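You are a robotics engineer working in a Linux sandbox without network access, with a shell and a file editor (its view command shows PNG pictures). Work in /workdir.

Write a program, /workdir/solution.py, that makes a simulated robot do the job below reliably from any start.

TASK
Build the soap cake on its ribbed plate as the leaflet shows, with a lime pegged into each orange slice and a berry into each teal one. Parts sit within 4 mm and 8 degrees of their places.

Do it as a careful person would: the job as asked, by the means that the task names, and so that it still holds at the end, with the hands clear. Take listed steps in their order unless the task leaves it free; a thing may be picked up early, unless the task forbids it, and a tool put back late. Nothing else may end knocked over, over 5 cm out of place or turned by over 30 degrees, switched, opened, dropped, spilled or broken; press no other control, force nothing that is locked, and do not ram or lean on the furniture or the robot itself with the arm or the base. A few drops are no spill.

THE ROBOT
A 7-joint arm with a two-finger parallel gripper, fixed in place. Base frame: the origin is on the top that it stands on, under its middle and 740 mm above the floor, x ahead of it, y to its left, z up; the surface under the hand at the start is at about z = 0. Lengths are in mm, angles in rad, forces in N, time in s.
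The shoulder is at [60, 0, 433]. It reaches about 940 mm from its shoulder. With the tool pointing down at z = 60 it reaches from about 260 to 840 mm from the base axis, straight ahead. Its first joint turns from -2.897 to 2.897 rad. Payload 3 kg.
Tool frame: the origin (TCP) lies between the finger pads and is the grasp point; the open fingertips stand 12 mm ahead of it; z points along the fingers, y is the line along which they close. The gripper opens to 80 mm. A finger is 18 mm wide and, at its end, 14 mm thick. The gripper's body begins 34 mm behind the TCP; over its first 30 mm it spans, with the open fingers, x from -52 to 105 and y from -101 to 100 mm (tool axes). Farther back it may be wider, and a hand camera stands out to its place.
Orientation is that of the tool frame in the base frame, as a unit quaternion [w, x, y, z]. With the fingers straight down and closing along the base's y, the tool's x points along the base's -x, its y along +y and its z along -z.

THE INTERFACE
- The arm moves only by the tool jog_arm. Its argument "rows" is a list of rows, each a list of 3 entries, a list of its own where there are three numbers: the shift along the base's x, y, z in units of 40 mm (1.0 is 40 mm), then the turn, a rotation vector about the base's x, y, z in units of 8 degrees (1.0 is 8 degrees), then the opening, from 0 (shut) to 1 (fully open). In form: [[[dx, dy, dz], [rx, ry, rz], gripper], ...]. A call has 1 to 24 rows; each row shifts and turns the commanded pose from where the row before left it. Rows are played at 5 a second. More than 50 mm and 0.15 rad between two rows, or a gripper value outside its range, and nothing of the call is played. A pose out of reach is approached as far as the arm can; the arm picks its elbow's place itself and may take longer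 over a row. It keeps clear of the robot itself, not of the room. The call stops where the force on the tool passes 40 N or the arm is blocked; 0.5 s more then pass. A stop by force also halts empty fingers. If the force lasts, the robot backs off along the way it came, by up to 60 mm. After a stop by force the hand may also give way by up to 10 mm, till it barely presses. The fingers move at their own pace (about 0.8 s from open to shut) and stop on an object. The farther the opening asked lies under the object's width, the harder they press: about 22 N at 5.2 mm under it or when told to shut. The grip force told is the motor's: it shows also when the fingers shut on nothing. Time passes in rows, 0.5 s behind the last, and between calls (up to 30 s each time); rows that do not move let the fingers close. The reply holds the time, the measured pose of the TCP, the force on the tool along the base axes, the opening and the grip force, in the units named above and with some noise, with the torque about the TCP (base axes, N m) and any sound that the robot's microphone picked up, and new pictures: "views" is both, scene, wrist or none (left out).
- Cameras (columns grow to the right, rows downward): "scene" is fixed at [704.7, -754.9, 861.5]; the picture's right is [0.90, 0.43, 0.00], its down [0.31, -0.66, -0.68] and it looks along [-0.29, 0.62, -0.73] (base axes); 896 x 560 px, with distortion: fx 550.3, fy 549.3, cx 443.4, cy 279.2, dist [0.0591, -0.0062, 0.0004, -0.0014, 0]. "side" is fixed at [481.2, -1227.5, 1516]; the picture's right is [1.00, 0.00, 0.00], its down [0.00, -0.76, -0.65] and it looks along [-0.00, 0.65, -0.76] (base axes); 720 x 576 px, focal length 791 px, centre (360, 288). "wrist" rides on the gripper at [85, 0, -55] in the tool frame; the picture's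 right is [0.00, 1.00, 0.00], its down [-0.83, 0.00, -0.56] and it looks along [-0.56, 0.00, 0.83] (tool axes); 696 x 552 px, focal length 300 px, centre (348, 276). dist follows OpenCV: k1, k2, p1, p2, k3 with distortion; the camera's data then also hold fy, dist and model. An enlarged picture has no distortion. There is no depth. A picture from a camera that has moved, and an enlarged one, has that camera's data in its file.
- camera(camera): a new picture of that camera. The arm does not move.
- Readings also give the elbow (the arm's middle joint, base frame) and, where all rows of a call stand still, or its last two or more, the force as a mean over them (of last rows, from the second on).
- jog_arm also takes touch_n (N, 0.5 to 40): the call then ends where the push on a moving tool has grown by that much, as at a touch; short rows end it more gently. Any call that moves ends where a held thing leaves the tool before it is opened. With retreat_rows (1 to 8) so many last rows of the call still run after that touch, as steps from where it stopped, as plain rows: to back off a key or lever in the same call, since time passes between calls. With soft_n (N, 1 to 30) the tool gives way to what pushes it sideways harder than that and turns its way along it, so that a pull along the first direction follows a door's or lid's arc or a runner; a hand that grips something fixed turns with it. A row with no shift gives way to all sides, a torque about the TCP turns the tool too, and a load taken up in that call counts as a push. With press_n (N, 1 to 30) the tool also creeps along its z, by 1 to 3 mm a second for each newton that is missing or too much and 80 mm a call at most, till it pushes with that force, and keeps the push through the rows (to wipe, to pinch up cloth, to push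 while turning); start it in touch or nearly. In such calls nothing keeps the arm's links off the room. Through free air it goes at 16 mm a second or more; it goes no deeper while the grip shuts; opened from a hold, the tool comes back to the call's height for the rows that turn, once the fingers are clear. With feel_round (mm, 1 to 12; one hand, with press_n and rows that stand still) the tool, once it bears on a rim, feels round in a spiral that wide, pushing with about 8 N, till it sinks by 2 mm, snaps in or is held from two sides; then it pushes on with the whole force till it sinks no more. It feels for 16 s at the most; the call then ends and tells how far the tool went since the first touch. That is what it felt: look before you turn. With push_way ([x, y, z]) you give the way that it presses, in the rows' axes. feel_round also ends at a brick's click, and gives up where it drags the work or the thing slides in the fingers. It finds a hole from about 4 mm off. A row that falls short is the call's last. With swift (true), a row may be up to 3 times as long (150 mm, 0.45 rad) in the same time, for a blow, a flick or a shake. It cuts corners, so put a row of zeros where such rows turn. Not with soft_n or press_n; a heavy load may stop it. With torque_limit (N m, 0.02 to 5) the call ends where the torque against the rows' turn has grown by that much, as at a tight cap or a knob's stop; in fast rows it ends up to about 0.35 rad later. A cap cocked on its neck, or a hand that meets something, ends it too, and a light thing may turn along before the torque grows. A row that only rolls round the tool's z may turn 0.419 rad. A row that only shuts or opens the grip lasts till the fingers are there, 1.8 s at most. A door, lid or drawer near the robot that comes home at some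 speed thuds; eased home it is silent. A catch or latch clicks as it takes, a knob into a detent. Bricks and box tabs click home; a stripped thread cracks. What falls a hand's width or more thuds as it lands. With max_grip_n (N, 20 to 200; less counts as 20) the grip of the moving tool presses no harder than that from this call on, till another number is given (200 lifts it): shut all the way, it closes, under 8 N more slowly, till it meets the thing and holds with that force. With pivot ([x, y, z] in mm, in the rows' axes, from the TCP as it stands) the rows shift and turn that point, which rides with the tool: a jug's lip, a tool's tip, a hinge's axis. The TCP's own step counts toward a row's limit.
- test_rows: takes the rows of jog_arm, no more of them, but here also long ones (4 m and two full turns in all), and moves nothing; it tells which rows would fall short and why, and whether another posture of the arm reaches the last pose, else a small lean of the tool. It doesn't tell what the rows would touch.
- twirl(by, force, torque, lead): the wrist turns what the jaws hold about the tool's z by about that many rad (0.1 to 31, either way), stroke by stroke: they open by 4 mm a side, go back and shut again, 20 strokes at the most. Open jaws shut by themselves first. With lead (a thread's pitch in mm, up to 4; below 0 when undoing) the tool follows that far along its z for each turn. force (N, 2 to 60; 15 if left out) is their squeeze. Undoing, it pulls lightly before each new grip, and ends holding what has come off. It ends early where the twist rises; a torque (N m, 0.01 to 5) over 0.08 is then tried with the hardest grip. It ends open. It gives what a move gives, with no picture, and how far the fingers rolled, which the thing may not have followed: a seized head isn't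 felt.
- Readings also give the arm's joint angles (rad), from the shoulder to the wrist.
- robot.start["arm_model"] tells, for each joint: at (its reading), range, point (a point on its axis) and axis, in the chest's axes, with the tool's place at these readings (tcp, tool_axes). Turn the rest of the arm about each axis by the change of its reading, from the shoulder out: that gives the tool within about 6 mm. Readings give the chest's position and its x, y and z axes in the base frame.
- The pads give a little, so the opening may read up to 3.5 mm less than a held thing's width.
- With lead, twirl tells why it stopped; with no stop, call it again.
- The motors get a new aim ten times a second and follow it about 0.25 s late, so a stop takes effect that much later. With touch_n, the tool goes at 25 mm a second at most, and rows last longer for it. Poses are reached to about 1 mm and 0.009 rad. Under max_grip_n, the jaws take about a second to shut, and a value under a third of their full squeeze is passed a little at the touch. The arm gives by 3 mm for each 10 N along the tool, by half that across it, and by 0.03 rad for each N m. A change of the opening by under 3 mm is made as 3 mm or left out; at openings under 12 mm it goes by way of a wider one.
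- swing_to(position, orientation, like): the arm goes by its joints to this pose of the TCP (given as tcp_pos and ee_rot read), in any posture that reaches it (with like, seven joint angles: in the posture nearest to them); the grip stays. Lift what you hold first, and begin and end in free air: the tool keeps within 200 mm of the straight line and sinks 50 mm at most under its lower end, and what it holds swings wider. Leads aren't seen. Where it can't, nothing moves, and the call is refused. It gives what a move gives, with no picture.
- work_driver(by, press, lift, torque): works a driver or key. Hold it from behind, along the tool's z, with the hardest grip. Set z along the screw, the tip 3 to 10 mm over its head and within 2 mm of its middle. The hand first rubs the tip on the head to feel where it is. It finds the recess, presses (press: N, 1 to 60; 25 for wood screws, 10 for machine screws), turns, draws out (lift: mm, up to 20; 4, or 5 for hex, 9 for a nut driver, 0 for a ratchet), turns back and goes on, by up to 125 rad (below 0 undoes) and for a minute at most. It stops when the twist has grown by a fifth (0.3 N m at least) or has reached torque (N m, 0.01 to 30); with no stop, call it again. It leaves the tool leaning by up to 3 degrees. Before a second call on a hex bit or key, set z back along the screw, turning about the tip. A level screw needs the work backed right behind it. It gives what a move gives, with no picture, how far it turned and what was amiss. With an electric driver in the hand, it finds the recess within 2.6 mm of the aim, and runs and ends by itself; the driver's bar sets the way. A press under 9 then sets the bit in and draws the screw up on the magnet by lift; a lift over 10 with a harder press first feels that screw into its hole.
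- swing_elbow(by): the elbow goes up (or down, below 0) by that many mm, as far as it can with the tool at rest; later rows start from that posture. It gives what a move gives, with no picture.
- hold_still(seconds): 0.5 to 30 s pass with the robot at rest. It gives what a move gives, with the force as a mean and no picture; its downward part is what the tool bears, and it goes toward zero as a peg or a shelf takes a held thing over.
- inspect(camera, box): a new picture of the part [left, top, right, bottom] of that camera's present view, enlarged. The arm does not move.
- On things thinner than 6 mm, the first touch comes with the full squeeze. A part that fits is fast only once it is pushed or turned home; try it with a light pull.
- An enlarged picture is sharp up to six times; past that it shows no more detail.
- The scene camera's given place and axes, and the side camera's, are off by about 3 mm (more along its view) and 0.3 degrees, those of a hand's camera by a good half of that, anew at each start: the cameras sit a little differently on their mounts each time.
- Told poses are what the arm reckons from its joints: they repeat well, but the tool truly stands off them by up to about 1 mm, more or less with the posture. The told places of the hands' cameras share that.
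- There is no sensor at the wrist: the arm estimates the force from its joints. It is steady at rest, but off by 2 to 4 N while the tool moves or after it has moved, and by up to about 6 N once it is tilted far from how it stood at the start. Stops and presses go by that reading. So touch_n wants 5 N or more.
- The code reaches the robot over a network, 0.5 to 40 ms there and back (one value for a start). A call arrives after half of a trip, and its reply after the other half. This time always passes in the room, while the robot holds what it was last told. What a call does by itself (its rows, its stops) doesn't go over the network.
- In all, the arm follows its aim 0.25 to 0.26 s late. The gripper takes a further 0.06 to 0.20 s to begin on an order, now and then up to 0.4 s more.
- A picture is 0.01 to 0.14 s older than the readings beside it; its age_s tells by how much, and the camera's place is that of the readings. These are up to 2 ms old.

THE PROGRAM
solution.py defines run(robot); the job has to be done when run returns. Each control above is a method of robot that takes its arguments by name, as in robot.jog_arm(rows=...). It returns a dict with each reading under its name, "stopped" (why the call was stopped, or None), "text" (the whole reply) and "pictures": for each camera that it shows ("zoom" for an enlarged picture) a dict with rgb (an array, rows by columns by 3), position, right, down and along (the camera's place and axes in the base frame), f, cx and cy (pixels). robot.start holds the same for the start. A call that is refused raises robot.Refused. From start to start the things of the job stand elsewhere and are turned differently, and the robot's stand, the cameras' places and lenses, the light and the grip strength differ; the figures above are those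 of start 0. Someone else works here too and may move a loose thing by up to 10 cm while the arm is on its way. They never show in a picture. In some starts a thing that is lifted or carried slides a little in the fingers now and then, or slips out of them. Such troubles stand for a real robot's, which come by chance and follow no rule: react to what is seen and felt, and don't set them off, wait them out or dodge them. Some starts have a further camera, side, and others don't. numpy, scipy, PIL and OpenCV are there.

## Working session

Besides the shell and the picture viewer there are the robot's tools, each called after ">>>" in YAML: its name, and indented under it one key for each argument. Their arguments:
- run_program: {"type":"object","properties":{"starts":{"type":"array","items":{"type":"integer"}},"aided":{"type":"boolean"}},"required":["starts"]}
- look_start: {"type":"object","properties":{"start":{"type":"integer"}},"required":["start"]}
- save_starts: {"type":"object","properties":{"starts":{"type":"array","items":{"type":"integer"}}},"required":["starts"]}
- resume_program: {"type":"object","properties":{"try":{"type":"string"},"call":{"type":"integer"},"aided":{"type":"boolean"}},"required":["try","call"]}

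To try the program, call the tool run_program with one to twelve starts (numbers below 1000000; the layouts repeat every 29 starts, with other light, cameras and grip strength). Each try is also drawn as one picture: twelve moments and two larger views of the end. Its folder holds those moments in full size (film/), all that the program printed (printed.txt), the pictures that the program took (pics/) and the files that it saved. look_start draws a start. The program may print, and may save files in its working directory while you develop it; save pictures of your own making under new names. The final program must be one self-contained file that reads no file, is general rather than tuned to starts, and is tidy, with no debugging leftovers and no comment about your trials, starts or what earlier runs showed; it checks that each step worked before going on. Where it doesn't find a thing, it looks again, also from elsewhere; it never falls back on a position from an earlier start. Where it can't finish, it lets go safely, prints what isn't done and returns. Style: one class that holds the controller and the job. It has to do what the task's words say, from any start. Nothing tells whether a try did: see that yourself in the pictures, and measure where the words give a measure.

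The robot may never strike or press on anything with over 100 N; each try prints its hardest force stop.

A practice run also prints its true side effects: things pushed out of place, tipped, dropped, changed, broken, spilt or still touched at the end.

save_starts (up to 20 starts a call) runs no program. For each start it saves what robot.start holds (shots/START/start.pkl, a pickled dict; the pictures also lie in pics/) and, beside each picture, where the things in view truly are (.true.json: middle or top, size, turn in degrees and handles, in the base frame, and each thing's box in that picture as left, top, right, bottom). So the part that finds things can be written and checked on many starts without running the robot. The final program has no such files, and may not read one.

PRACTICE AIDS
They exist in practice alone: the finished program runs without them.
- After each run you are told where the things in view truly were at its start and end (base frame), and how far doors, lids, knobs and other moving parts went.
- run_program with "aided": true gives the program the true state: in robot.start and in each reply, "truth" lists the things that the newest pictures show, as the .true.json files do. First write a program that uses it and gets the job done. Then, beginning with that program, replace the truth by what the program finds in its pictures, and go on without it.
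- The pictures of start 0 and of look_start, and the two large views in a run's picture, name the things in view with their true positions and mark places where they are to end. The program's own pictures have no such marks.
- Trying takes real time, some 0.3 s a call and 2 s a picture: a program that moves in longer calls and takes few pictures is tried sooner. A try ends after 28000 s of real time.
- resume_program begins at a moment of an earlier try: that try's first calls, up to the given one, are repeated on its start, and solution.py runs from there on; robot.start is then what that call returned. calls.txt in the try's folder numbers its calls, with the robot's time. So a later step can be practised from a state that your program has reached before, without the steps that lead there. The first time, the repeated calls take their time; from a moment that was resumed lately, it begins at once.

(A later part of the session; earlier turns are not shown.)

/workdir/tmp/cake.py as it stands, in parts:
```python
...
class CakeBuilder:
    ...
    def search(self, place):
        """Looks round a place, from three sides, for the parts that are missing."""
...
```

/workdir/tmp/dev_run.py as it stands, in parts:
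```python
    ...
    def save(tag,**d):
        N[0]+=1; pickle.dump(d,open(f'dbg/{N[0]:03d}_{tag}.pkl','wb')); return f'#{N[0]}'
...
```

```bash
cd /workdir; cat src/5_robot.py; ls runs | tail -14; ls runs/047_start235 runs/047_start235/film
```

```text
# ---------------------------------------------------------------- the controller

class CakeBuilder:
    """Drives the arm and does the job. A RuntimeError is a setback: the step is given up and planned anew."""

    def __init__(self, robot):
        self.robot, self.reading = robot, robot.start
        self.command = 80.0
        self.gains, self.correction = 1.0, np.eye(4)
        self.mount = np.linalg.inv(self.tool) @ make_view(robot.start["pictures"]["wrist"]).told
        self.plate = self.mat = self.leaflet = self.furniture = self.load = None
        self.parts, self.slots, self.failed = [], [], []
        self.searches, self.unsure = 0, False

    # ------------------------------------------------------------ moving

    @property
    def tool(self):
        w, x, y, z = self.reading["ee_rot"]
        return frame(*Rotation.from_quat([x, y, z, w]).as_matrix().T, self.reading["tcp_pos"])

    @property
    def joints(self):
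        return np.array(self.reading["joint angles"])

    def rest(self, seconds=0.5):
        self.reading = self.robot.hold_still(seconds=seconds)

        self.command = float(np.clip(opening, 0, 80))
        self.reading = self.robot.jog_arm(rows=[[[0, 0, 0], [0, 0, 0], self.command / 80]], max_grip_n=GRIP_FORCE)

    def rows_to(self, goal, step):
        move, twist = goal[:3, 3] - self.tool[:3, 3], turn_between(self.tool, goal)
        count = int(np.ceil(max(length(move) / step, length(twist) / 0.1, 1)))
        return [[(move / count / 40).tolist(), (twist / count / (8 * DEG)).tolist(), self.command / 80]] * count

    def glide(self, goal, step=30.0, **guard):
        """Moves straight to a pose by so many mm a row. False if the move was stopped on the way."""
        rows = self.rows_to(goal, step)
        for first in range(0, len(rows), 24):
            self.reading = self.robot.jog_arm(rows=rows[first:first + 24], **guard)
            if self.reading["stopped"]:
                return False
        return True

    def swing(self, joints, splits=3):
        """Goes to a near posture by the joints; a stretch that is refused is halved, and at last taken straight.

        False if the arm was stopped or has strayed from its way.
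        """
        tool = arm_frames(joints)[2]
        x, y, z, w = Rotation.from_matrix(tool[:3, :3]).as_quat()
        try:
            self.reading = self.robot.swing_to(position=tool[:3, 3].tolist(), orientation=[w, x, y, z],
                                               like=joints.tolist())
        except self.robot.Refused:
            if splits:
                return self.swing((self.joints + joints) / 2, splits - 1) and self.swing(joints, splits - 1)
            self.glide(tool, 12)
        return not self.reading["stopped"] and np.abs(self.joints - joints).max() < 0.2

    def load_lost(self):
        return "left the tool" in (self.reading["stopped"] or "")

    def ground(self, without=()):
        """Height map of the furniture and the known parts."""
        return with_parts(self.furniture, besides(self.parts, without))

    def airspace(self):
        """Height map that the travelling arm stays over: it also clears the stand and parts not yet found."""
        ground = self.ground()
        np.maximum(ground.height, TRAVEL_FLOOR, out=ground.height)
        paint(ground, lattice(*STAND))
        return ground

    def carried_points(self):
        return hand_points(self.reading["width"], carry(self.load.hold, CORNERS[self.load.kind]) if self.load else [])

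    def rise(self, airspace, points):
        """Lifts the hand clear of everything on the table: plumb or, where the arm cannot do that, aslant."""
        away = unit((self.tool[:3, 3] - SHOULDER) * [1, 1, 0])
        for slant, bearing in np.r_[[(0, 0)], lattice((0.3, 0.7, 1.5), (0, 0.8, -0.8, np.pi)), [(0, 0)] * 2]:
            lift = TRAVEL_GAP - headroom(airspace, carry(self.tool, points), TRAVEL_MARGIN)
            if lift < 3:
                return
            move = min(lift, 300) * (Z + slant * carry(turn(Z, bearing), away))
            tools = shift(np.linspace(0, 1, 30)[:, None] ** 2 * move) @ self.tool
            room = headroom(self.ground(), carry(tools, points), 2) if slant else [0]
            if min(room) >= min(room[0], FINGER_GAP) and not self.glide(tools[-1]) and self.load:
                raise RuntimeError(self.reading["stopped"])
        if lift > TRAVEL_GAP:
            raise RuntimeError("the hand cannot rise")

    def follow(self, way):
        """Swings through postures in short stretches, till the arm strays. From a bump it backs off and up."""
        for first, last in zip([self.joints] + way, way):
            count = int(np.ceil(max((np.abs(last - first) / LONGEST_SWING).max(), 0.1)))
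            for joints in np.linspace(first, last, count + 1)[1:]:
                start = self.joints
                on_course, reason = self.swing(joints), self.reading["stopped"]
                if reason and not self.load_lost() and self.swing(start):
                    self.withdraw(Z * HOVER)
                if reason:
                    raise RuntimeError(reason)
                if not on_course:
                    return

    def travel(self, joints):
        """Rises, then swings to a posture by a way that stays clear; where the arm strays, the way is planned anew."""
        airspace, points, goal = self.airspace(), self.carried_points(), arm_frames(joints)[2]
        for _ in range(4):
            self.rise(airspace, points)
            way = clear_way(airspace, self.joints, joints, points)
            if way is None:
                break
            self.follow(way)
            if length((self.tool - goal)[:3, 3]) < 10 and length(turn_between(self.tool, goal)) < 0.1:
                return
        raise RuntimeError("no clear way for the arm")

    # ------------------------------------------------------------ looking

    def view_of(self, reply, name):
        view = make_view(reply["pictures"][name], self.gains)
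        view.camera, view.tool = view.told @ self.correction, view.told @ np.linalg.inv(self.mount)
        view.opening = self.reading["width"]
        return view

    def look(self):
        return self.view_of(self.robot.camera(camera="wrist"), "wrist")

    def zoom(self, place, half):
        """An enlarged view of so many mm round a place, or None if the place is out of the picture."""
        wrist = self.robot.start["pictures"]["wrist"]
        size = np.array(wrist["rgb"].shape[1::-1])
        local = carry(np.linalg.inv(self.tool @ self.mount @ self.correction), place)
        pixel = local[:2] / max(local[2], 1) * wrist["f"] + [wrist["cx"], wrist["cy"]]
        if (pixel < 12).any() or (pixel > size - 12).any():
            return None
        reach = np.clip(wrist["f"] * half * length(local) / local[2] ** 2 / size[1], 1 / 12, 1 / 2) * size
        pixel = np.clip(pixel, reach, size - reach)
        box = np.r_[pixel - reach, pixel + reach].astype(int).tolist()
        return self.view_of(self.robot.inspect(camera="wrist", box=box), "zoom")

    def tour(self, target, count, distance, elevations=(45, 60, 75), spread=0.7):
        """Brings the camera to rest at up to count places round a target, spread apart, yielding at each."""
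        ground, sight = self.airspace(), self.ground()
        azimuth, elevation, lean = lattice(steps(16), np.array(elevations) * DEG, (-0.3, 0, 0.3)).T
        cameras = (shift(target) @ turn(Z, azimuth) @ turn(Y, np.pi / 2 - elevation) @ shift(Z * distance)
                   @ turn(Y, -lean) @ turn(X, np.pi) @ turn(Z, np.pi / 2))
        tools, ways = cameras @ np.linalg.inv(self.mount), unit(cameras[:, :3, 3] - target)
        costs = 0.5 * (np.pi - tilt(tools)) + 0.3 * np.abs(lean)
        costs += [0 if in_sight(sight, target, eye) else 3 for eye in cameras[:, :3, 3]]
        costs[headroom(ground, carry(tools, self.carried_points()[::3]), TRAVEL_MARGIN) < 2 * TRAVEL_GAP] = np.inf
        apart, failures = np.full(len(tools), spread), 0
        while count and failures < 4:
            turning = np.arccos(np.clip(((tools[:, :3, :3] * self.tool[:3, :3]).sum((1, 2)) - 1) / 2, -1, 1))
            total = costs - 3 * apart + 0.1 * turning + length(tools[:, :3, 3] - self.tool[:3, 3]) / 2000
            best = total.argmin()
            if not np.isfinite(total[best]):
                return
            costs[best], joints = np.inf, best_posture(ground, tools[best], self.joints)
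            if joints is None or awkwardness(joints) > 2.5:
                continue
            try:
                self.travel(joints)
            except RuntimeError:
                failures += 1
                continue
            self.rest()
            yield
            apart, count = np.minimum(apart, np.arccos(np.clip(ways @ ways[best], -1, 1))), count - 1

    # ------------------------------------------------------------ surveying the table

    def locate_plate(self):
        """The plate's rough place, from the fixed cameras and the hand's, which looks round if need be."""
        views = [make_view(picture) for picture in self.robot.start["pictures"].values()]
        self.furniture = blank_ground((0, 0), LEAFLET_TOP)
        centre = find_plate(views)
        for bearing in (0, 1, -1, 2, -2):
            if centre is None:
                for _ in self.tour(carry(turn(Z, bearing), 420 * X), 1, 480, (80,)):
                    centre = find_plate(views + [self.look()])
        if centre is None:
            raise RuntimeError("the plate is not to be seen")
        return centre

    def survey(self):
        """Finds the furniture, calibrates the hand camera on the plate and lays out the cake's places."""
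        centre = self.locate_plate()
        wide, close = [], []
        for _ in self.tour(centre + Z * RIB_TOP, 4, 460, (68, 75), 0.6):
            wide.append(self.look())
            close.append(self.zoom(centre + Z * RIB_TOP, 130))
        centre = find_plate(wide) if len(wide) > 1 else None
        if centre is None:
            raise RuntimeError("the hand camera does not find the plate")
        self.gains = 205 / plate_colour(close, centre)
        for view in wide + close:
            view.image = np.minimum(view.image * self.gains, 255).astype(np.uint8)
        self.correction, centre = calibrate(close, centre)
        self.map_furniture(wide, centre)
        close += [self.zoom(centre + Z * RIB_TOP, 110) for _ in self.tour(centre + Z * RIB_TOP, 3, 230, (55, 70), 1.1)]
        self.correction, centre = calibrate(close, centre)
        self.map_furniture(wide, centre)
        heading = rib_heading(close, centre)
        along_mat = np.arctan2(self.mat[1, 0], self.mat[0, 0])
        self.plate = shift(centre) @ turn(Z, heading + np.pi / 4 * np.round((along_mat - heading) / (np.pi / 4)))
        self.slots = cake_slots(self.plate)
        self.study(self.new_spots(wide, 0))

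    def map_furniture(self, views, centre):
        """Puts the mat, the board, the plate, the leaflet and the wall behind it on the height map."""
        for view in views:
            view.camera = view.told @ self.correction
        dark = top_view(views, [-brightness(view) for view in views], centre, 560, 2, MAT_TOP)
        self.mat = find_rectangle(dark, MAT_SIZE, centre, 72)
        wood = top_view(views, [colour_mask(view, "wood") for view in views], centre, 560, 2, BOARD_TOP)
        on_mat = (np.abs(carry(np.linalg.inv(self.mat), wood.plane)[..., :2]) < np.array(MAT_SIZE) / 2).all(-1)
        thickest = cv2.GaussianBlur(wood.value * on_mat, (0, 0), 25).argmax()
        board = find_rectangle(wood, BOARD_SIZE, wood.plane.reshape(-1, 3)[thickest] * [1, 1, 0], 48)
        self.leaflet, sheet = leaflet_pieces(views)
        self.furniture = blank_ground(centre, 0)
        for piece in sheet + [carry(self.mat, slab(MAT_SIZE, MAT_TOP)), carry(board, slab(BOARD_SIZE, BOARD_TOP))]:
            paint(self.furniture, piece)
        paint(self.furniture, centre + SHAPES["plate"][0])

    def known(self, kind):
        return [part for part in self.parts if part.kind == kind]

    def missing(self, kind):
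        return sum(slot.kind == kind for slot in self.slots) - len(self.known(kind))

    def forget(self, part):
        self.parts = besides(self.parts, [part])

    def new_spots(self, views, spare):
        """Patches of the missing parts' colours that no known part accounts for."""
        spots = []
        for kind in filter(self.missing, RECIPE):
            places = find_spots([blanked(view, self.known(kind)) for view in views], kind, self.plate[:3, 3])
            places = [place for place in places if length(place - SHOULDER) < 1000 and self.leaflet @ [*place, 1] > 4]
            spots += [Record(kind=kind, place=place, views=[]) for place in places[:self.missing(kind) + spare]]
        return spots

    def study(self, spots):
        """Takes enlarged views of spots from several sides and adds the parts recognised there."""
        pending = list(spots)
        while pending:
            first = min(pending, key=lambda spot: sum(min(length(spot.place - s.place), 250) for s in pending))
            sight = self.ground()
            for _ in self.tour(first.place, 3, 300):
                eye = (self.tool @ self.mount)[:3, 3]
                for spot in pending:
                    if spot is first or worth_a_view(spot, eye, sight):
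                        view = self.zoom(spot.place, REACH[spot.kind] + 25)
                        if view and not behind_hand(view, spot.place + skin([(-15, 15)] * 3, 15)).any():
                            spot.views.append(view)
            pending = [spot for spot in pending if spot is not first and not well_seen(spot)]
        for spot in spots:
            if len(spot.views) > 1 and self.missing(spot.kind):
                views = [blanked(view, self.known(spot.kind)) for view in spot.views]
                pose, support = recognise(views, spot.kind, spot.place)
                if support > 0.45:
                    self.parts.append(Record(kind=spot.kind, pose=pose))

    def search(self, place):
        """Looks round a place, from three sides, for the parts that are missing."""
        views = []
        for elevations in (((62, 76), (48, 62), (70, 85))[self.searches % 3], (35, 45)):
            views += [self.look() for _ in self.tour(place * [1, 1, 0] + 25 * Z, 3 - len(views), 400, elevations, 0.6)]
        self.searches += 1
        if len(views) > 1:
            self.study(self.new_spots(views, min(1 + self.searches // 3, 5)))

    def find_again(self, kind, place):
        """Looks for a part from several sides where it ought to be and, if it is not there, all round."""
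        count = len(self.parts)
        self.study([Record(kind=kind, place=place, views=[])])
        if len(self.parts) == count:
            self.search(place)

046_start218
046_start220
047_start229
047_start230
047_start231
047_start232
047_start233
047_start234
047_start235
047_start236
047_start237
047_start238
047_start239
047_start240
runs/047_start235:
cake_used.py
calls.txt
dbg
film
film.png
log.txt
pics
printed.txt
solution.py
swings.txt

runs/047_start235/film:
00_0s.png
01_18s.png
02_36s.png
03_66s.png
04_82s.png
05_103s.png
06_137s.png
07_164s.png
08_195s.png
09_247s.png
10_289s.png
11_338s.png
```

```bash
cd /workdir; python tmp/lg.py 047 235 -a 160 240; sed -n 158,185p runs/047_start235/calls.txt | cut -c1-260; ls runs/047_start235/pics | head -100 | tr '\n' ' '
```

```text
 160 fit check_load orange #22 d [-0. -0. 0.] r [0. 0.1 0. ] sup 0.87
 166 descend [426. 127. 52.] lean 11 cam 11 sl 0 to -0.7 short 0.2 err [ 0.4 -0.1] 0.3deg F [0. 1.2 0.8]
 169 hole confirm #23 [-0.3 -0.6 -0. ]
 169 PICK orange [789.4 369.8 27.4] t14 h12 cost 3.7 w54/80 [800. 368. 42.] lean 31 cam 31 sl 2 -> [505. 127. 25.] t0 l45 0s #24 call 160
 179 fit reach_for orange #25 d [-0.3 -0.4 0.3] r [ 0.1 -0.1 0. ] sup 0.97
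 186 descend to 0.0 short 0.6 err [0.2 0.6] 0.2deg F [-0.5 0.4 -0.1]
 190 closed 0.0 33.5
 194 SEARCH [786. 366. 8.] {'orange': 1}
 238 rec orange [860.3 400.7 19.9] t0 h20 sup 0.78 n3 #26
 238 ### Setback: the fingers missed the orange part.
 238 PICK orange [877.8 203. 28.4] t0 h20 cost 5.7 w54/80 [883. 211. 44.] lean 34 cam 34 sl -0 -> [426. 47. 25.] t0 l34 1s #27 call 208
158 168.0 s jog_arm
159 169.0 s hold_still
160 169.0 s inspect
161 170.2 s jog_arm
162 171.0 s jog_arm
163 172.3 s swing_to
164 174.9 s swing_to
165 177.7 s swing_to
166 178.7 s hold_still
167 178.7 s inspect
168 178.8 s test_rows
169 181.5 s jog_arm
170 184.0 s jog_arm
171 185.5 s jog_arm
172 186.2 s jog_arm
173 189.6 s jog_arm
174 190.9 s jog_arm
175 191.6 s jog_arm
176 193.5 s jog_arm
177 195.4 s swing_to
178 196.4 s hold_still
179 196.4 s camera
180 199.2 s swing_to
181 201.8 s swing_to
182 204.5 s swing_to
183 205.5 s hold_still
184 205.5 s camera
185 208.6 s swing_to
000_scene.json 000_scene.png 000_side.json 000_side.png 000_wrist.json 000_wrist.png 004_wrist.json 004_wrist.png 005_zoom.json 005_zoom.png 010_wrist.json 010_wrist.png 011_zoom.json 011_zoom.png 015_wrist.json 015_wrist.png 016_zoom.json 016_zoom.png 023_wrist.json 023_wrist.png 024_zoom.json 024_zoom.png 028_zoom.json 028_zoom.png 033_zoom.json 033_zoom.png 036_zoom.json 036_zoom.png 040_zoom.json 040_zoom.png 041_zoom.json 041_zoom.png 042_zoom.json 042_zoom.png 043_zoom.json 043_zoom.png 044_zoom.json 044_zoom.png 045_zoom.json 045_zoom.png 046_zoom.json 046_zoom.png 047_zoom.json 047_zoom.png 048_zoom.json 048_zoom.png 049_zoom.json 049_zoom.png 055_zoom.json 055_zoom.png 056_zoom.json 056_zoom.png 057_zoom.json 057_zoom.png 058_zoom.json 058_zoom.png 059_zoom.json 059_zoom.png 060_zoom.json 060_zoom.png 061_zoom.json 061_zoom.png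 062_zoom.json 062_zoom.png 063_zoom.json 063_zoom.png 064_zoom.json 064_zoom.png 068_zoom.json 068_zoom.png 069_zoom.json 069_zoom.png 070_zoom.json 070_zoom.png 071_zoom.json 071_zoom.png 072_zoom.json 072_zoom.png 073_zoom.json 073_zoom.png 074_zoom.json 074_zoom.png 075_zoom.json 075_zoom.png 076_zoom.json 076_zoom.png 077_zoom.json 077_zoom.png 080_zoom.json 080_zoom.png 081_zoom.json 081_zoom.png 082_zoom.json 082_zoom.png 083_zoom.json 083_zoom.png 084_zoom.json 084_zoom.png 085_zoom.json 085_zoom.png 
```

View /workdir/runs/047_start235/film.png

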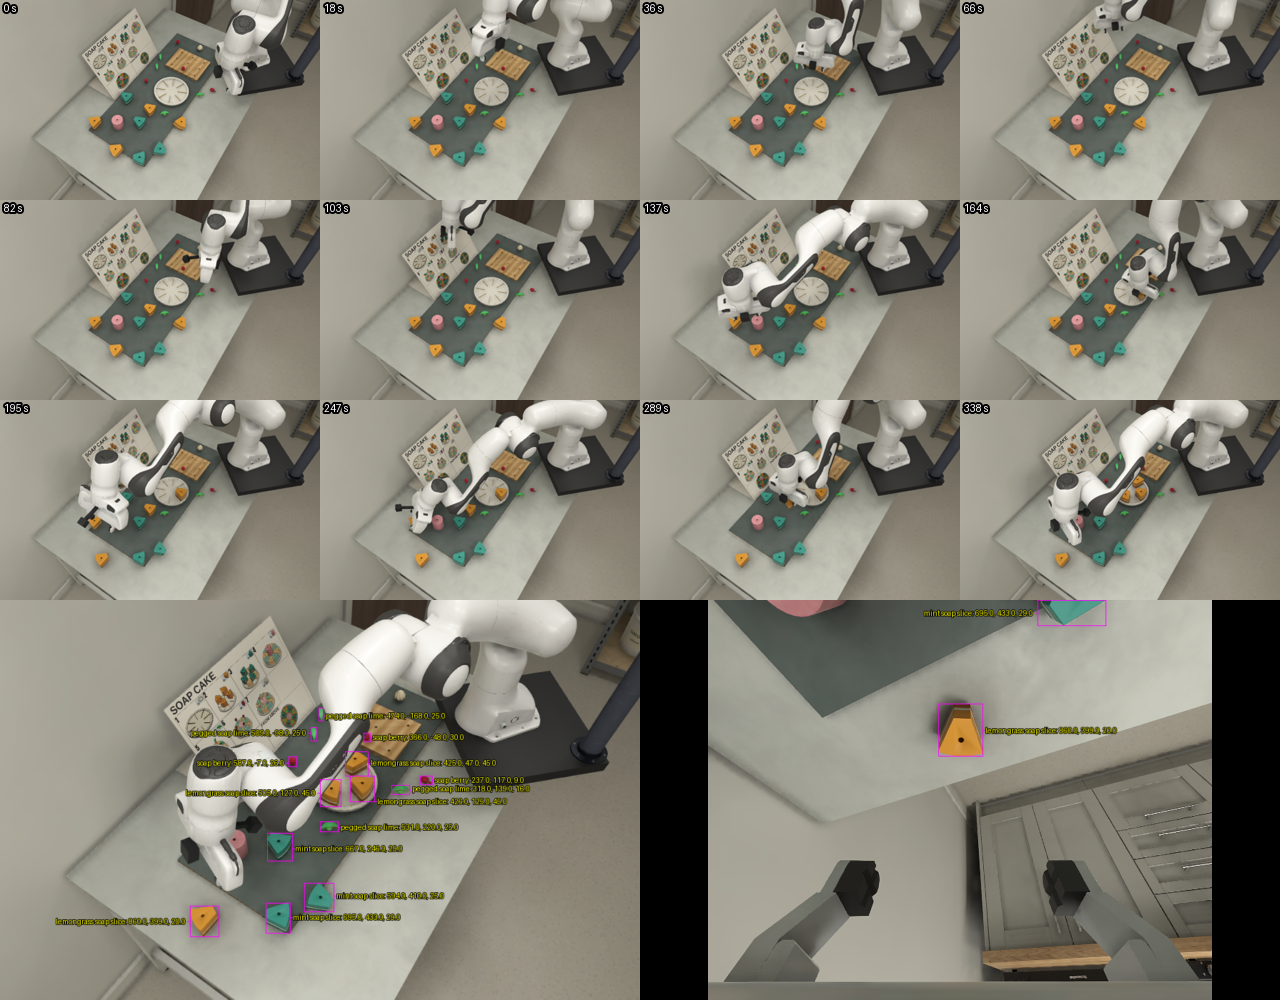

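```bash
cd /workdir; for L in 3 4; do echo "=== layout $L"; for d in runs/0[2-4]*_start*; do s=${d##*start}; if [ $((s % 29)) = $L ] && [ -f $d/log.txt ]; then echo "-- $d"; python - "$d" <<'EOF'
import sys,re
L=open(sys.argv[1]+'/log.txt').read().split('\n')
for i,l in enumerate(L):
    m=re.search(r'PICK (\w+) \[\s*([-\d.]+)\s+([-\d.]+)',l)
    if m and (float(m[2])**2+float(m[3])**2)**.5>850:
        print(re.sub(r'\s+',' ',l)[:170])
        for k in L[i+1:i+12]:
            if 'PICK' in k: break
            if 'closed' in k or 'Setback' in k or 'stopped' in k or 'check_load' in k: print('      ',re.sub(r'\s+',' ',k)[:130])
EOF
fi; done; done
```

```text
=== layout 3
-- runs/026_start119
 171 PICK orange [789.3 369.8 26.9] t14 h12 cost 3.7 w54/80 [800. 368. 41.] lean 31 cam 31 sl 2 -> [505. 127. 25.] t0 l45 0s #24 call 163
        189 closed 54.6 21.6
        193 fit check_load orange #26 d [ 0.2 -0. -0.2] r [ 0. 0.1 -0. ] sup 0.77
        207 fit check_load orange #27 d [ 0.1 0. -0.1] r [ 0. -0.2 0. ] sup 0.76
 216 PICK orange [877.8 202.8 27.9] t0 h20 cost 5.5 w54/80 [882. 211. 47.] lean 37 cam 37 sl -0 -> [426. 47. 25.] t0 l38 0s #29 call 194
        239 closed 54.9 21.2
        243 fit check_load orange #31 d [-1. -0. -0.5] r [ 0.3 -0.2 0.2] sup 0.50
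        251 fit check_load orange #32 d [ 1.2 -0. 2.3] r [ 0.9 -1.4 -0.3] sup 0.62
        258 fit check_load orange #33 d [-4.6 -0.9 1.6] r [ 0.8 -5. -0.5] sup 0.64
-- runs/031_start177
 176 PICK orange [789.3 369.7 27.5] t14 h12 cost 3.8 w54/80 [800. 368. 42.] lean 27 cam 27 sl 2 -> [505. 127. 25.] t0 l41 2s #24 call 168
        193 closed 54.6 22.1
        197 fit check_load orange #26 d [-0.7 0. -0.7] r [ 0.7 -3.1 -0.2] sup 0.69
        210 fit check_load orange #27 d [0.3 0.1 2.2] r [0.5 3.5 0.1] sup 0.76
        210 ### Setback: the orange part slid in the fingers.
        213 fit check_load orange #28 d [-0.2 -0.2 0.2] r [0.3 0.6 0.2] sup 0.78
        220 fit check_load orange #29 d [-1.5 -0.2 -1.1] r [ 0.7 -3.5 -0.1] sup 0.65
        225 fit check_load orange #30 d [0.6 0.1 1.1] r [-0.5 2.4 -0.1] sup 0.63
 260 PICK orange [877.5 202.9 28.7] t0 h20 cost 5.8 w54/68 [883. 211. 45.] lean 34 cam 34 sl -0 -> [426. 47. 25.] t0 l34 1s #39 call 245
        282 closed 54.9 22.5
        286 fit check_load orange #41 d [-0.2 0.2 -0.2] r [0. 0.2 0.2] sup 0.49
        293 fit check_load orange #42 d [-0.9 0.1 -0.8] r [-0.5 -3.3 0.4] sup 0.66
-- runs/044_start206
 208 PICK orange [789.6 369.4 27.4] t14 h12 cost 3.8 w54/80 [800. 368. 42.] lean 27 cam 27 sl 2 -> [505. 126. 25.] t0 l41 1s #24 call 163
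        227 closed 54.7 23.5
        231 fit check_load orange #26 d [-1.2 0.1 -1.1] r [ 1. -3.8 -0.3] sup 0.68
        246 fit check_load orange #27 d [0.8 0.2 0.4] r [-0.3 1.2 0.2] sup 0.77
        255 fit check_load orange #28 d [-0.3 -0.1 -0.2] r [ 0.1 -0.7 0.2] sup 0.77
        260 fit check_load orange #29 d [-0. -0. 0.] r [ 0.2 0.1 -0. ] sup 0.76
        266 fit check_load orange #30 d [ 0. -0. -0.] r [0.1 0.1 0. ] sup 0.77
 304 PICK orange [877.8 202.6 28.7] t0 h20 cost 5.7 w54/80 [883. 210. 45.] lean 34 cam 34 sl -0 -> [426. 47. 25.] t0 l34 1s #38 call 236
        330 closed 54.7 24.3
        334 fit check_load orange #40 d [-0.1 0.3 -0. ] r [0. 0.3 0.1] sup 0.47
        342 fit check_load orange #41 d [-1.2 0.2 -1. ] r [-0.9 -3.6 0.3] sup 0.54
-- runs/047_start235
 169 PICK orange [789.4 369.8 27.4] t14 h12 cost 3.7 w54/80 [800. 368. 42.] lean 31 cam 31 sl 2 -> [505. 127. 25.] t0 l45 0s #24 call 160
        190 closed 0.0 33.5
        238 ### Setback: the fingers missed the orange part.
 238 PICK orange [877.8 203. 28.4] t0 h20 cost 5.7 w54/80 [883. 211. 44.] lean 34 cam 34 sl -0 -> [426. 47. 25.] t0 l34 1s #27 call 208
        253 closed 54.8 23.3
        257 fit check_load orange #29 d [-0.3 -0.1 -0.3] r [0.1 0.2 0.2] sup 0.48
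        264 fit check_load orange #30 d [-1.5 0.3 -0.6] r [-0.6 -2.8 0.4] sup 0.62
=== layout 4
-- runs/023_start4
 246 PICK teal [837.9 293.5 29.2] t0 h109 cost 3.7 w53/79 [836. 293. 48.] lean 30 cam 30 sl 0 -> [501. 66. 25.] t0 l30 1s #39 call 220
        264 closed 52.6 22.6
        267 fit check_load teal #41 d [-2. 0.1 -0.4] r [-1.1 -7.9 -0.7] sup 0.62
        277 fit check_load teal #42 d [1.6 0.2 0.5] r [0.8 8. 0.4] sup 0.79
        277 ### Setback: a teal part slid in the fingers.
        281 fit check_load teal #43 d [-0.1 -0. 0.2] r [0.3 0.2 0.2] sup 0.42
 399 PICK core [891.1 213.5 37.6] t0 h0 cost 3.8 w54/80 [888. 212. 65.] lean 38 cam 38 sl 0 -> [501. 122. 25.] t0 l38 0s #60 call 327
        418 closed 54.2 22.1
        421 fit check_load core #62 d [-0.1 0. 0. ] r [0.1 0.1 0.1] sup 0.85
        431 fit check_load core #63 d [ 0.1 0.1 -0. ] r [-0. 0. -0.1] sup 0.85
-- runs/026_start120
 287 PICK teal [837.2 294. 29.5] t0 h109 cost 3.6 w53/79 [833. 293. 51.] lean 30 cam 30 sl 0 -> [500. 66. 25.] t0 l30 1s #43 call 249
        303 closed 52.4 22.4
        307 fit check_load teal #45 d [-1.6 -0.4 -0.1] r [-0.3 -5.9 -0.3] sup 0.68
        315 fit check_load teal #46 d [0.6 0.4 0.3] r [-0.8 2.8 -0.6] sup 0.54
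 448 PICK core [890.4 214.1 37.5] t0 h-1 cost 3.7 w54/80 [887. 213. 65.] lean 37 cam 37 sl -0 -> [501. 122. 25.] t0 l38 0s #71 call 369
        464 closed 54.0 23.2
        468 fit check_load core #73 d [-0.2 -0.2 -0.1] r [-0. 0.1 -0.1] sup 0.84
        477 fit check_load core #74 d [ 0.2 0.1 -0. ] r [-0.1 0.1 -0. ] sup 0.84
-- runs/044_start207
 306 PICK teal [837.7 294. 29.2] t0 h109 cost 3.6 w53/79 [834. 293. 51.] lean 30 cam 30 sl -0 -> [501. 66. 25.] t0 l30 1s #43 call 238
        325 closed 52.5 23.0
        329 fit check_load teal #45 d [-1.7 -0.1 -0.5] r [-0.9 -5. -0.4] sup 0.69
        338 fit check_load teal #46 d [0.6 0.5 0.3] r [-0.5 2.2 -0.6] sup 0.56
 490 PICK core [890.6 214.2 37.7] t0 h2 cost 3.8 w54/80 [887. 213. 65.] lean 38 cam 38 sl 0 -> [501. 122. 25.] t0 l38 0s #71 call 358
        508 closed 54.1 23.2
        512 fit check_load core #73 d [-0. 0.6 -0.6] r [-0.2 -0. -0.1] sup 0.86
        522 fit check_load core #74 d [ 0.2 -0. -0. ] r [0.2 0.2 0.3] sup 0.86
-- runs/047_start236
 299 PICK teal [837.6 293.9 28.9] t0 h109 cost 3.8 w53/79 [835. 293. 51.] lean 34 cam 34 sl 0 -> [501. 66. 25.] t0 l34 2s #45 call 266
        315 closed 52.5 23.0
        319 fit check_load teal #47 d [-0.9 -0.2 -0. ] r [-0.7 -3.9 -0.5] sup 0.69
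        327 fit check_load teal #48 d [0.5 0.2 0.2] r [-0.2 2.3 -0.3] sup 0.49
 460 PICK core [890.8 214.4 37.3] t0 h2 cost 3.8 w54/80 [887. 213. 65.] lean 38 cam 38 sl 0 -> [501. 122. 25.] t0 l37 0s #73 call 386
        479 closed 54.2 24.1
        479 stopped jog_arm stopped in row 7: the held thing left the tool; the commanded pose is now the measured one [-3.0, 0.5, 1.4]
        503 ### Setback: the core part slipped out of the fingers.
        520 ### Setback: not found yet: core.
        534 ### Setback: not found yet: core.
```

```bash
cd /workdir; cat src/1_base.py
```

```text
"""Builds the soap cake: slices round the plate, the core in the middle, limes, berries and cream pegged on top.

The hand camera finds every part by fitting its known shape to coloured outlines. Grasps and moves are
planned against a height map of the table. Lengths are in mm, angles in rad, poses are 4 x 4 matrices.
"""
from contextlib import suppress
from itertools import chain
from types import SimpleNamespace as Record

import cv2
import numpy as np
from scipy.optimize import least_squares
from scipy.spatial import ConvexHull
from scipy.spatial.transform import Rotation

X, Y, Z = np.eye(3)
DEG = np.pi / 180


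# ---------------------------------------------------------------- geometry

def shift(vector):
    """Pose (or stack of poses) that only moves."""
    vector = np.asarray(vector, float)
    result = np.tile(np.eye(4), vector.shape[:-1] + (1, 1))
    result[..., :3, 3] = vector
    return result


def turn(axis, angle=1.0):
    """Pose (or stack of poses) that only turns."""
    vector = np.asarray(angle, float)[..., None] * axis
    result = np.tile(np.eye(4), vector.shape[:-1] + (1, 1))
    result[..., :3, :3] = Rotation.from_rotvec(vector.reshape(-1, 3)).as_matrix().reshape(vector.shape + (3,))
    return result


def frame(x, y, z, origin):
    result = shift(origin)
    u, _, v = np.linalg.svd(np.array([x, y, z], float).T)
    result[:3, :3] = u @ v
    return result


def carry(pose, points):
    """Points given in a pose's axes, in the axes that the pose is given in."""
    points = np.asarray(points, float)
    if points.ndim == 1:
        return pose[..., :3, :3] @ points + pose[..., :3, 3]
    return points @ np.swapaxes(pose[..., :3, :3], -1, -2) + pose[..., None, :3, 3]


def turn_between(start, end):
    return Rotation.from_matrix(end[:3, :3] @ start[:3, :3].T).as_rotvec()


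def tilt(pose):
    return np.arccos(np.clip(pose[..., 2, 2], -1, 1))


def length(vector):
    return np.linalg.norm(vector, axis=-1)


def unit(vector):
    return vector / (length(vector)[..., None] + 1e-12)


def steps(count):
    return np.arange(count) * 2 * np.pi / count


def ring(radius, z, count):
    return np.c_[radius * np.cos(steps(count)), radius * np.sin(steps(count)), np.full(count, z)]


def lathe(profile, count=24):
    return np.concatenate([ring(radius, z, count) for radius, z in profile])


def lattice(*axes):
    return np.stack(np.meshgrid(*axes, indexing="ij"), -1).reshape(-1, len(axes)).astype(float)


def skin(box, spacing):
    """Points on the faces of a box, given as its ranges along x, y and z."""
    points = lattice(*[np.linspace(low, high, int(np.ceil((high - low) / spacing)) + 1) for low, high in box])
    return points[(np.isclose(points, points.min(0)) | np.isclose(points, points.max(0))).any(1)]


# ---------------------------------------------------------------- the things

MAT_SIZE, MAT_TOP = (836, 330), 9.0
BOARD_SIZE, BOARD_TOP = (210, 162), 25.0
PLATE_FLOOR, RIB_TOP = 25.0, 27.7
SLICE_HEIGHT, SLICE_RADIUS, SLICE_HOLE = 40.0, 56.0, 2.6
CORE_HEIGHT, CORE_RADIUS = 57.7, 27.15
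PEG_LENGTH, HOLE_RADIUS = 12.0, 3.7
RECIPE = ("orange", "teal", "core", "lime", "berry", "cream")
SLICES, TOPPINGS, ROUND = ("orange", "teal"), ("lime", "berry", "cream"), ("core", "berry", "cream")


def slice_shape():
    angles = np.linspace(-1, 1, 9) * np.arcsin(29.5 / 80.5)
    rim = np.r_[[[-26.4, -10.05], [-26.4, 10.05]], np.c_[80.5 * np.cos(angles) - 54.25, 80.5 * np.sin(angles)]]
    return [np.concatenate([np.c_[rim, np.full(len(rim), z)] for z in (0.2, SLICE_HEIGHT - 0.2)])]


def lime_shape():
    a = np.linspace(0, np.pi, 21)
    faces = [np.c_[side * (0.1 + 6.35 * np.sin(a) ** 1.16), 23.05 * np.cos(a), 12.6 + height * np.sin(a)]
             for side, height in ((-1, 19.05), (0, 19.65), (1, 19.05))]
    return [np.concatenate(faces), lathe([(7.2, 12.4), (7.2, 14.3)], 16), peg_shape(2.75)]


def peg_shape(radius):
    return lathe([(radius - 0.8, 0.1), (radius, 1.3), (radius, 13)], 12)


# A shape is a list of convex pieces. Its origin is under its middle; a slice's x points to its wide end.
SHAPES = {
    "orange": slice_shape(),
    "teal": slice_shape(),
    "core": [lathe([(CORE_RADIUS, 0.2), (CORE_RADIUS, CORE_HEIGHT - 0.2)], 48)],
    "lime": lime_shape(),
    "berry": [lathe([(4.7, 11.6), (7.4, 13.1), (9.6, 15.6), (9.9, 19.6), (9.9, 24.1), (9.2, 28.1), (5.5, 33.1)]),
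              peg_shape(2.5)],
    "cream": [lathe([(13.3, 12), (15.3, 14), (16.5, 17), (16.4, 21), (12.7, 29), (0.5, 43)]), peg_shape(2.7)],
    "plate": [lathe([(93.8, 27.1), (93.8, 29.3)], 64)],
}
CORNERS = {kind: np.concatenate(pieces) for kind, pieces in SHAPES.items()}
MIDDLE = {kind: (points.min(0) + points.max(0)) / 2 for kind, points in CORNERS.items()}
REACH = {kind: length(CORNERS[kind] - MIDDLE[kind]).max() for kind in SHAPES}
HOLES = {"orange": (SLICE_HOLE, 0, SLICE_HEIGHT), "teal": (SLICE_HOLE, 0, SLICE_HEIGHT), "core": (0, 0, CORE_HEIGHT)}
# The ways in which a kind can rest on a flat top, upright first.
SLICE_RESTS = [np.eye(4), turn(Y, -90 * DEG), turn(X, 90 * DEG) @ turn(Z, 22.5 * DEG),
               turn(X, -90 * DEG) @ turn(Z, -22.5 * DEG), turn(Y, 90 * DEG)]
RESTS = {
    "orange": SLICE_RESTS,
    "teal": SLICE_RESTS,
    "core": [np.eye(4), turn(Y, 90 * DEG)],
    "lime": [np.eye(4), turn(Y, 94 * DEG) @ turn(Z, 4 * DEG), turn(Y, 125 * DEG), turn(Y, np.pi)],
    "berry": [np.eye(4), turn(Y, 65 * DEG), turn(Y, 90 * DEG), turn(Y, np.pi)],
    "cream": [np.eye(4), turn(Y, 48 * DEG), turn(Y, 128 * DEG)],
}
# Hue from and to (degrees), saturation from and to, least brightness; after white balance.
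COLOURS = {
    "orange": (24, 42, 0.57, 1.1, 0.12),
    "teal": (158, 186, 0.36, 1.1, 0.07),
    "core": (325, 372, 0.17, 0.46, 0.2),
    "lime": (88, 148, 0.27, 1.1, 0.1),
    "berry": (335, 370, 0.47, 1.1, 0.08),
    "cream": (15, 75, 0.08, 0.34, 0.15),
    "wood": (24, 44, 0.24, 0.57, 0.2),
    "plate": (0, 360, -1, 0.15, 0.5),
}


def middle(kind, pose):
    return carry(pose, MIDDLE[kind])


def turned_in_place(kind, pose, vector):
    return shift(middle(kind, pose)) @ turn(vector) @ shift(-middle(kind, pose)) @ pose


def besides(things, others):
    return [thing for thing in things if all(thing is not other for other in others)]


def distance_between(kind, one, other):
    """The farthest that any point of a part moves from one pose to the other."""
    return length(carry(one, CORNERS[kind]) - carry(other, CORNERS[kind])).max()


# ---------------------------------------------------------------- the robot

SHOULDER = np.array([60.0, 0, 433])
# The joints' ranges, cut down so that the arm does not lean far back, fold right up or flip its wrist.
LIMITS = np.array([[-2.862, 2.862], [-0.95, 1.727], [-2.862, 2.862], [0.105, 3.0],
                   [-2.25, 2.25], [-0.575, 3.124], [-3.647, 2.076]])
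# The slab that the robot stands on and the boss on its front are boxes; its column is given by heights and radii.
STAND, BOSS = np.array([(-197, 148), (-128, 215), (65, 98)]), np.array([(60, 155), (-19, 19), (120, 160)])
COLUMN = ((65, 98, 170, 260), (55, 92, 82, 93))
MAST = np.array([-169, 180])
BODY_GAP, FINGER_BODY_GAP, HOUSING_GAP, MAST_GAP = 4.4, 11, 136, 92
PAD_MIDDLE, PAD_REACH = 3.5 * Z, (6.7, 9.8)
# Boxes in the tool frame; a finger's y counts from its pad's face.
FINGER_BOXES = (((-9, 9), (0, 14), (-5, 12)), ((-10, 10), (3, 20), (-13, -5)), ((-10.5, 10.5), (7, 26), (-34, -13)))
BODY_BOXES = (((-19, 19), (-102, 102), (-50, -34)), ((-27, 27), (-102, 102), (-105, -50)),
              ((-52, -20), (-16, 16), (-82, -45)), ((-42, 42), (-88, 105), (-160, -105)))
# The camera and its stalk: middle, pitch and half sizes.
CAMERA_BOXES = (((92.3, 0, -65.8), -34 * DEG, (13, 13, 12)), ((57, 0, -84), -20 * DEG, (29, 6, 6)))
WRIST_BALLS = (((0, 0, 0), 62), ((0, 75, 0), 55), ((0, -75, 0), 55),
               ((-88, 0, -42), 56), ((-88, 0, 0), 58), ((-88, 0, 50), 50))
FINGER_SKIN = np.concatenate([skin(box, 4.5) for box in FINGER_BOXES])
BODY_SKIN = np.concatenate([skin(box, 14) for box in BODY_BOXES]
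                           + [carry(shift(centre) @ turn(Y, pitch), skin(np.outer(half, (-1, 1)), 13))
                              for centre, pitch, half in CAMERA_BOXES])
BOWL = lathe([(np.cos(a), -np.sin(a)) for a in np.arange(0, 91, 15) * DEG], 20)


def finger_points(opening, stride=1):
    one = FINGER_SKIN[::stride] + Y * np.asarray(opening)[..., None, None] / 2
    return np.concatenate([one, one * [1, -1, 1]], -2)


def upright_axes(tool):
    """Axes with z up and y along the line on which the fingers close."""
    return frame(np.cross(tool[:3, 1], Z), tool[:3, 1], Z, (0, 0, 0))


def hand_points(width, load):
    """The hand and the points of its load, in the tool frame."""
    return np.concatenate([BODY_SKIN, finger_points(width, 3), np.reshape(load, (-1, 3))])


def arm_frames(joints):
    """The frames of the elbow, the wrist and the tool at these joint angles."""
    q = np.moveaxis(np.asarray(joints, float), -1, 0)
    elbow = shift(SHOULDER) @ turn(Z, q[0]) @ turn(Y, q[1]) @ turn(Z, q[2]) @ shift([82.5, 0, 316]) @ turn(Y, q[3])
    wrist = elbow @ shift([-82.5, 0, 384]) @ turn(Z, q[4]) @ turn(Y, q[5])
    return elbow, wrist, wrist @ shift([-88, 0, 207]) @ turn(Z, q[6])


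def arm_points(joints):
    """The undersides of balls that wrap the forearm and the wrist."""
    elbow, wrist, _ = arm_frames(joints)
    balls = [(carry(wrist, centre), radius) for centre, radius in WRIST_BALLS]
    balls += [(carry(elbow, (-82.5, 0, z)), 85) for z in (60, 170, 280)]
    return np.concatenate([centre[..., None, :] + radius * BOWL for centre, radius in balls], -2)


def body_room(points):
    """How far, up to 40 mm, the nearest of the points (the last axis but one) lies from the robot's own body."""
    room, near = np.full(points.shape[:-1], 40.0), points[..., 0] < STAND[0, 1] + 45
    points = points[near]
    column = np.hypot(length(points[:, :2] - SHOULDER[:2]), np.maximum(points[:, 2] - SHOULDER[2], 0))
    boxes = [length(points - np.clip(points, *box.T)) for box in (STAND, BOSS)]
    room[near] = np.min([column - np.interp(points[:, 2], *COLUMN), *boxes], 0)
    return np.minimum(room.min(-1), 40)


def hand_body_room(tools, opening, stride=1):
    """How much farther the hand stays from the robot's own body than it has to."""
    return np.minimum(body_room(carry(tools, finger_points(opening, stride))) - FINGER_BODY_GAP,
                      body_room(carry(tools, BODY_SKIN[::2 * stride - 1])) - BODY_GAP)


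def arm_body_room(joints):
    """The room to spare from the arm to the body, the elbow to the mast and the wrist's housing to the shoulder's."""
    elbow, wrist, _ = arm_frames(joints)
    shoulder = shift(SHOULDER) @ turn(Z, joints[..., 0])
    housing = carry(np.linalg.inv(shoulder) @ wrist, 100 * Y)
    upper_arm = carry(shoulder @ turn(Y, joints[..., 1]), 250 * Z), carry(elbow, 55 * Y), carry(elbow, -55 * Y)
    return np.min([body_room(arm_points(joints)) - BODY_GAP,
                   *(length(point[..., :2] - MAST) - MAST_GAP for point in upper_arm),
                   length(housing - np.clip(housing, -60 * Y, 80 * Y)) - HOUSING_GAP], 0)


def postures(tool):
    """Joint angles that reach a tool pose, for many settings of the last joint."""
    q7 = np.linspace(LIMITS[6, 0], LIMITS[6, 1], 300)
    wrist = tool @ turn(Z, -q7) @ shift([88, 0, -207])
    span = np.einsum("nji,nj->ni", wrist[:, :3, :3], wrist[:, :3, 3] - SHOULDER)
    upper, lower = np.hypot(82.5, 316), np.hypot(82.5, 384)
    bend = ((span ** 2).sum(1) - upper ** 2 - lower ** 2) / (2 * upper * lower)
    q4 = np.arccos(np.clip(bend, -1, 1)) + np.arctan2(82.5, 316) + np.arctan2(82.5, 384)
    across, along = 82.5 * np.cos(q4) - 316 * np.sin(q4) - 82.5, 82.5 * np.sin(q4) + 316 * np.cos(q4) + 384
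    sine = -span[:, 1] / across
    valid = (np.abs(bend) < 0.9995) & (np.abs(sine) < 1)
    if not valid.any():
        return np.empty((0, 7))
    q5 = np.arcsin(sine[valid])
    q5, twice = np.r_[q5, np.copysign(np.pi, q5) - q5], np.tile(np.flatnonzero(valid), 2)
    q7, wrist, span, q4, across, along = (a[twice] for a in (q7, wrist, span, q4, across, along))
    q6 = np.arctan2(across * np.cos(q5), along) - np.arctan2(span[:, 0], span[:, 2])
    q6 = (q6 + 1.8) % (2 * np.pi) - 1.8
    top = wrist @ turn(Y, -q6) @ turn(Z, -q5) @ turn(Y, -q4)
    found = np.concatenate([np.c_[np.arctan2(side * top[:, 1, 2], side * top[:, 0, 2]), side * tilt(top),
                                  np.arctan2(side * top[:, 2, 1], -side * top[:, 2, 0]), q4, q5, q6, q7]
                            for side in (1, -1)])
    return found[((found > LIMITS[:, 0] + 0.04) & (found < LIMITS[:, 1] - 0.04)).all(1)]


def awkwardness(joints):
    """Low for postures with the elbow up, the wrist straight and every joint away from its limits."""
    room = np.minimum(joints - LIMITS[:, 0], LIMITS[:, 1] - joints)
    return (0.5 * joints[..., 2] ** 2 + 0.15 * joints[..., 4] ** 2 + 20 * (np.maximum(0, 0.3 - room) ** 2).sum(-1)
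            + 8 * np.maximum(0, 0.9 - joints[..., 3]) ** 2 + 4 * np.maximum(0, np.abs(joints[..., 4]) - 1.35))
```

```bash
cd /workdir; cat > solution.py <<'EOF'
def run(robot):
    robot.camera(camera="wrist")
    r = robot.jog_arm(rows=[[[0, 0, 0], [0, 0, 0], 0]], max_grip_n=25, views="wrist")
    print(r["text"])
    raise SystemExit("probe only")
EOF
cat tmp/wrap_run.py
```

```text
import sys; sys.path.insert(0,'/workdir/tmp')
from dev_run import run
```

>>> resume_program:
  try: "047_start235"
  call: 172

```text
start 235: the program crashed; ended at 190 s after 2 calls; force stops 0; side effects: none; picture: runs/048_start235/film.png
truly, at the start (base frame, mm): lemongrass soap slice middle [464.0, 287.0, 24.0], turned 52.0 degrees; pegged soap lime middle [531.0, 220.0, 25.0], turned 87.0 degrees; mint soap slice middle [594.0, 410.0, 25.0], turned -39.0 degrees; soap berry middle [237.0, 117.0, 9.0], turned -137.0 degrees; lemongrass soap slice middle [877.0, 203.0, 29.0], turned 20.0 degrees; pegged soap lime middle [318.0, 139.0, 16.0], turned 81.0 degrees; mint soap slice middle [695.0, 433.0, 29.0], turned 164.0 degrees; soap berry middle [366.0, -48.0, 30.0], turned -135.0 degrees; lemongrass soap slice middle [789.0, 369.0, 27.0], turned 13.0 degrees; pegged soap lime middle [474.0, -168.0, 25.0], turned 173.0 degrees; mint soap slice middle [710.0, 85.0, 29.0], turned 133.0 degrees; soap berry middle [346.0, -267.0, 26.0], turned -51.0 degrees; lemongrass soap slice middle [603.0, 182.0, 29.0], turned 135.0 degrees; pegged soap lime middle [509.0, -98.0, 25.0], turned -7.0 degrees; mint soap slice middle [667.0, 246.0, 29.0], turned 135.0 degrees; soap berry middle [587.0, -7.0, 26.0], turned 108.0 degrees
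truly, at the end (base frame, mm): lemongrass soap slice middle [426.0, 125.0, 45.0], turned 135.0 degrees; pegged soap lime middle [531.0, 220.0, 25.0], turned 87.0 degrees; mint soap slice middle [594.0, 410.0, 25.0], turned -39.0 degrees; soap berry middle [237.0, 117.0, 9.0], turned -137.0 degrees; lemongrass soap slice middle [877.0, 203.0, 29.0], turned 20.0 degrees; pegged soap lime middle [318.0, 139.0, 16.0], turned 81.0 degrees; mint soap slice middle [695.0, 433.0, 29.0], turned 164.0 degrees; soap berry middle [366.0, -48.0, 30.0], turned -135.0 degrees; lemongrass soap slice middle [860.0, 399.0, 20.0], turned 20.0 degrees; pegged soap lime middle [474.0, -168.0, 25.0], turned 173.0 degrees; mint soap slice middle [710.0, 85.0, 29.0], turned 133.0 degrees; soap berry middle [346.0, -267.0, 26.0], turned -51.0 degrees; lemongrass soap slice middle [603.0, 182.0, 29.0], turned 135.0 degrees; pegged soap lime middle [509.0, -98.0, 25.0], turned -7.0 degrees; mint soap slice middle [667.0, 246.0, 29.0], turned 135.0 degrees; soap berry middle [587.0, -7.0, 26.0], turned 108.0 degrees
t: 189.6
tcp_pos: [799.5, 368.4, 42.5]
ee_rot: [-0.065, 0.914, 0.304, 0.261]
force: [-0.7, 0.5, 0.6]
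mean force: [-0.54, 0.34, 0.07]
moment: [-0.09, -0.13, -0.05]
width: 0.0
gripper_force: 33.1
joint angles: [0.361, 1.414, 0.147, 0.998, -0.154, 0.199, -3.297]
elbow: [360.0, 125.9, 402.1]
joints allow a turn about the tool's z of: [5.934, -0.698]
chest position: [-0.2, 0.1, 433.2]
chest axes: [[1.0, 0.0, 0.0], [0.0, 1.0, 0.0], [0.0, 0.0, 1.0]]
probe only
```

```bash
cd /workdir; cp tmp/wrap_run.py solution.py; ls runs/048_start235/pics | tail; python -c "
from PIL import Image
import glob
f=sorted(glob.glob('runs/048_start235/pics/*wrist.png'))[-2:]
f=[sorted(glob.glob('runs/047_start235/pics/167_zoom.png'))[0]]+f
print(f)
im=[Image.open(x).resize((520,412)) for x in f]
o=Image.new('RGB',(1560,412))
for i,m in enumerate(im): o.paste(m,(520*i,0))
o.save('tmp/m0.png')"
```

```text
198_wrist.json
198_wrist.png
199_wrist.json
199_wrist.pngTraceback (most recent call last):
  File "<string>", line 5, in <module>
    f=[sorted(glob.glob('runs/047_start235/pics/167_zoom.png'))[0]]+f
       ~~~~~~~~~~~~~~~~~~~~~~~~~~~~~~~~~~~~~~~~~~~~~~~~~~~~~~~~^^^
IndexError: list index out of range
```

View /workdir/tmp/m0.png

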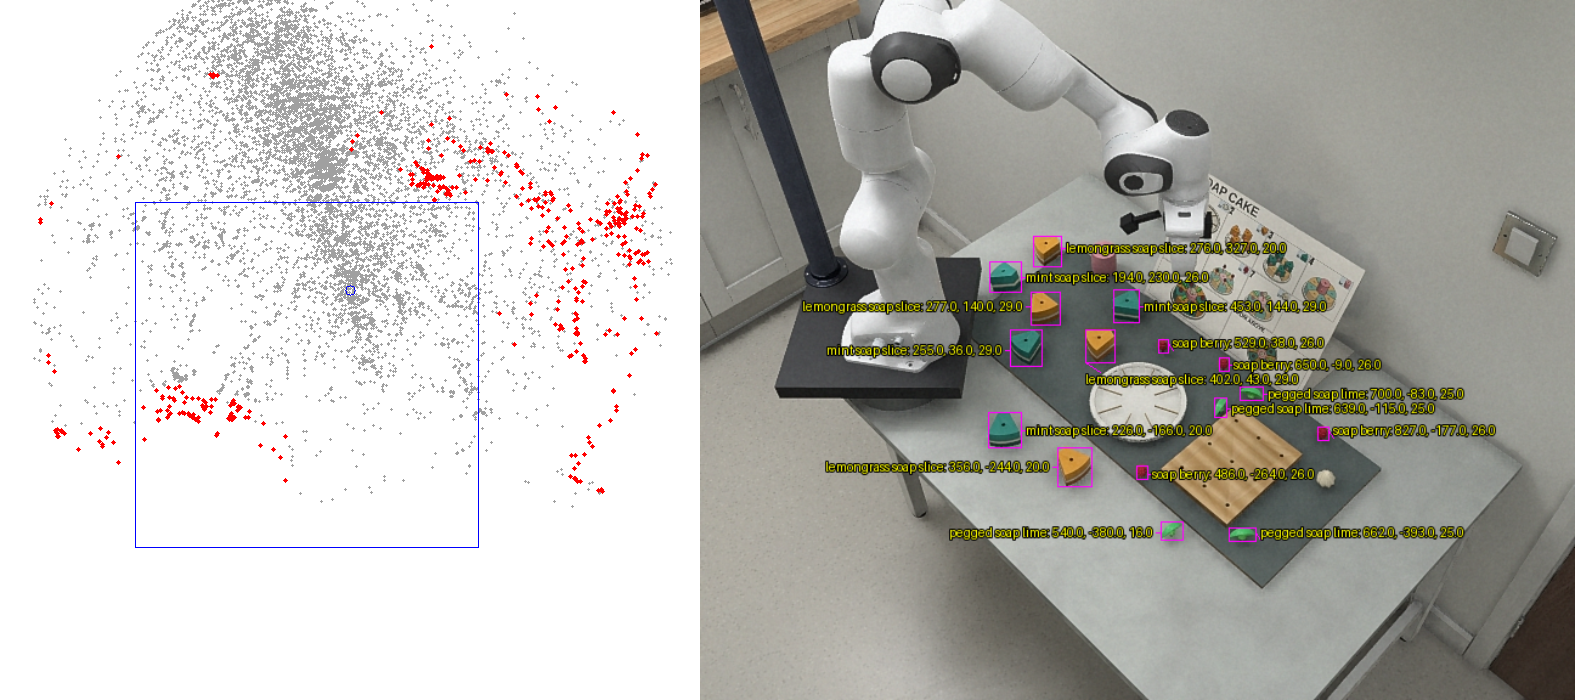

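```bash
cd /workdir; python -c "
from PIL import Image
import glob
f=sorted(glob.glob('runs/048_start235/pics/*wrist.png'))[-2:]
im=[Image.open(x) for x in f]
o=Image.new('RGB',(1392,552))
for i,m in enumerate(im): o.paste(m,(696*i,0))
o.save('tmp/m1.png')"
```

```text
(no output)
```

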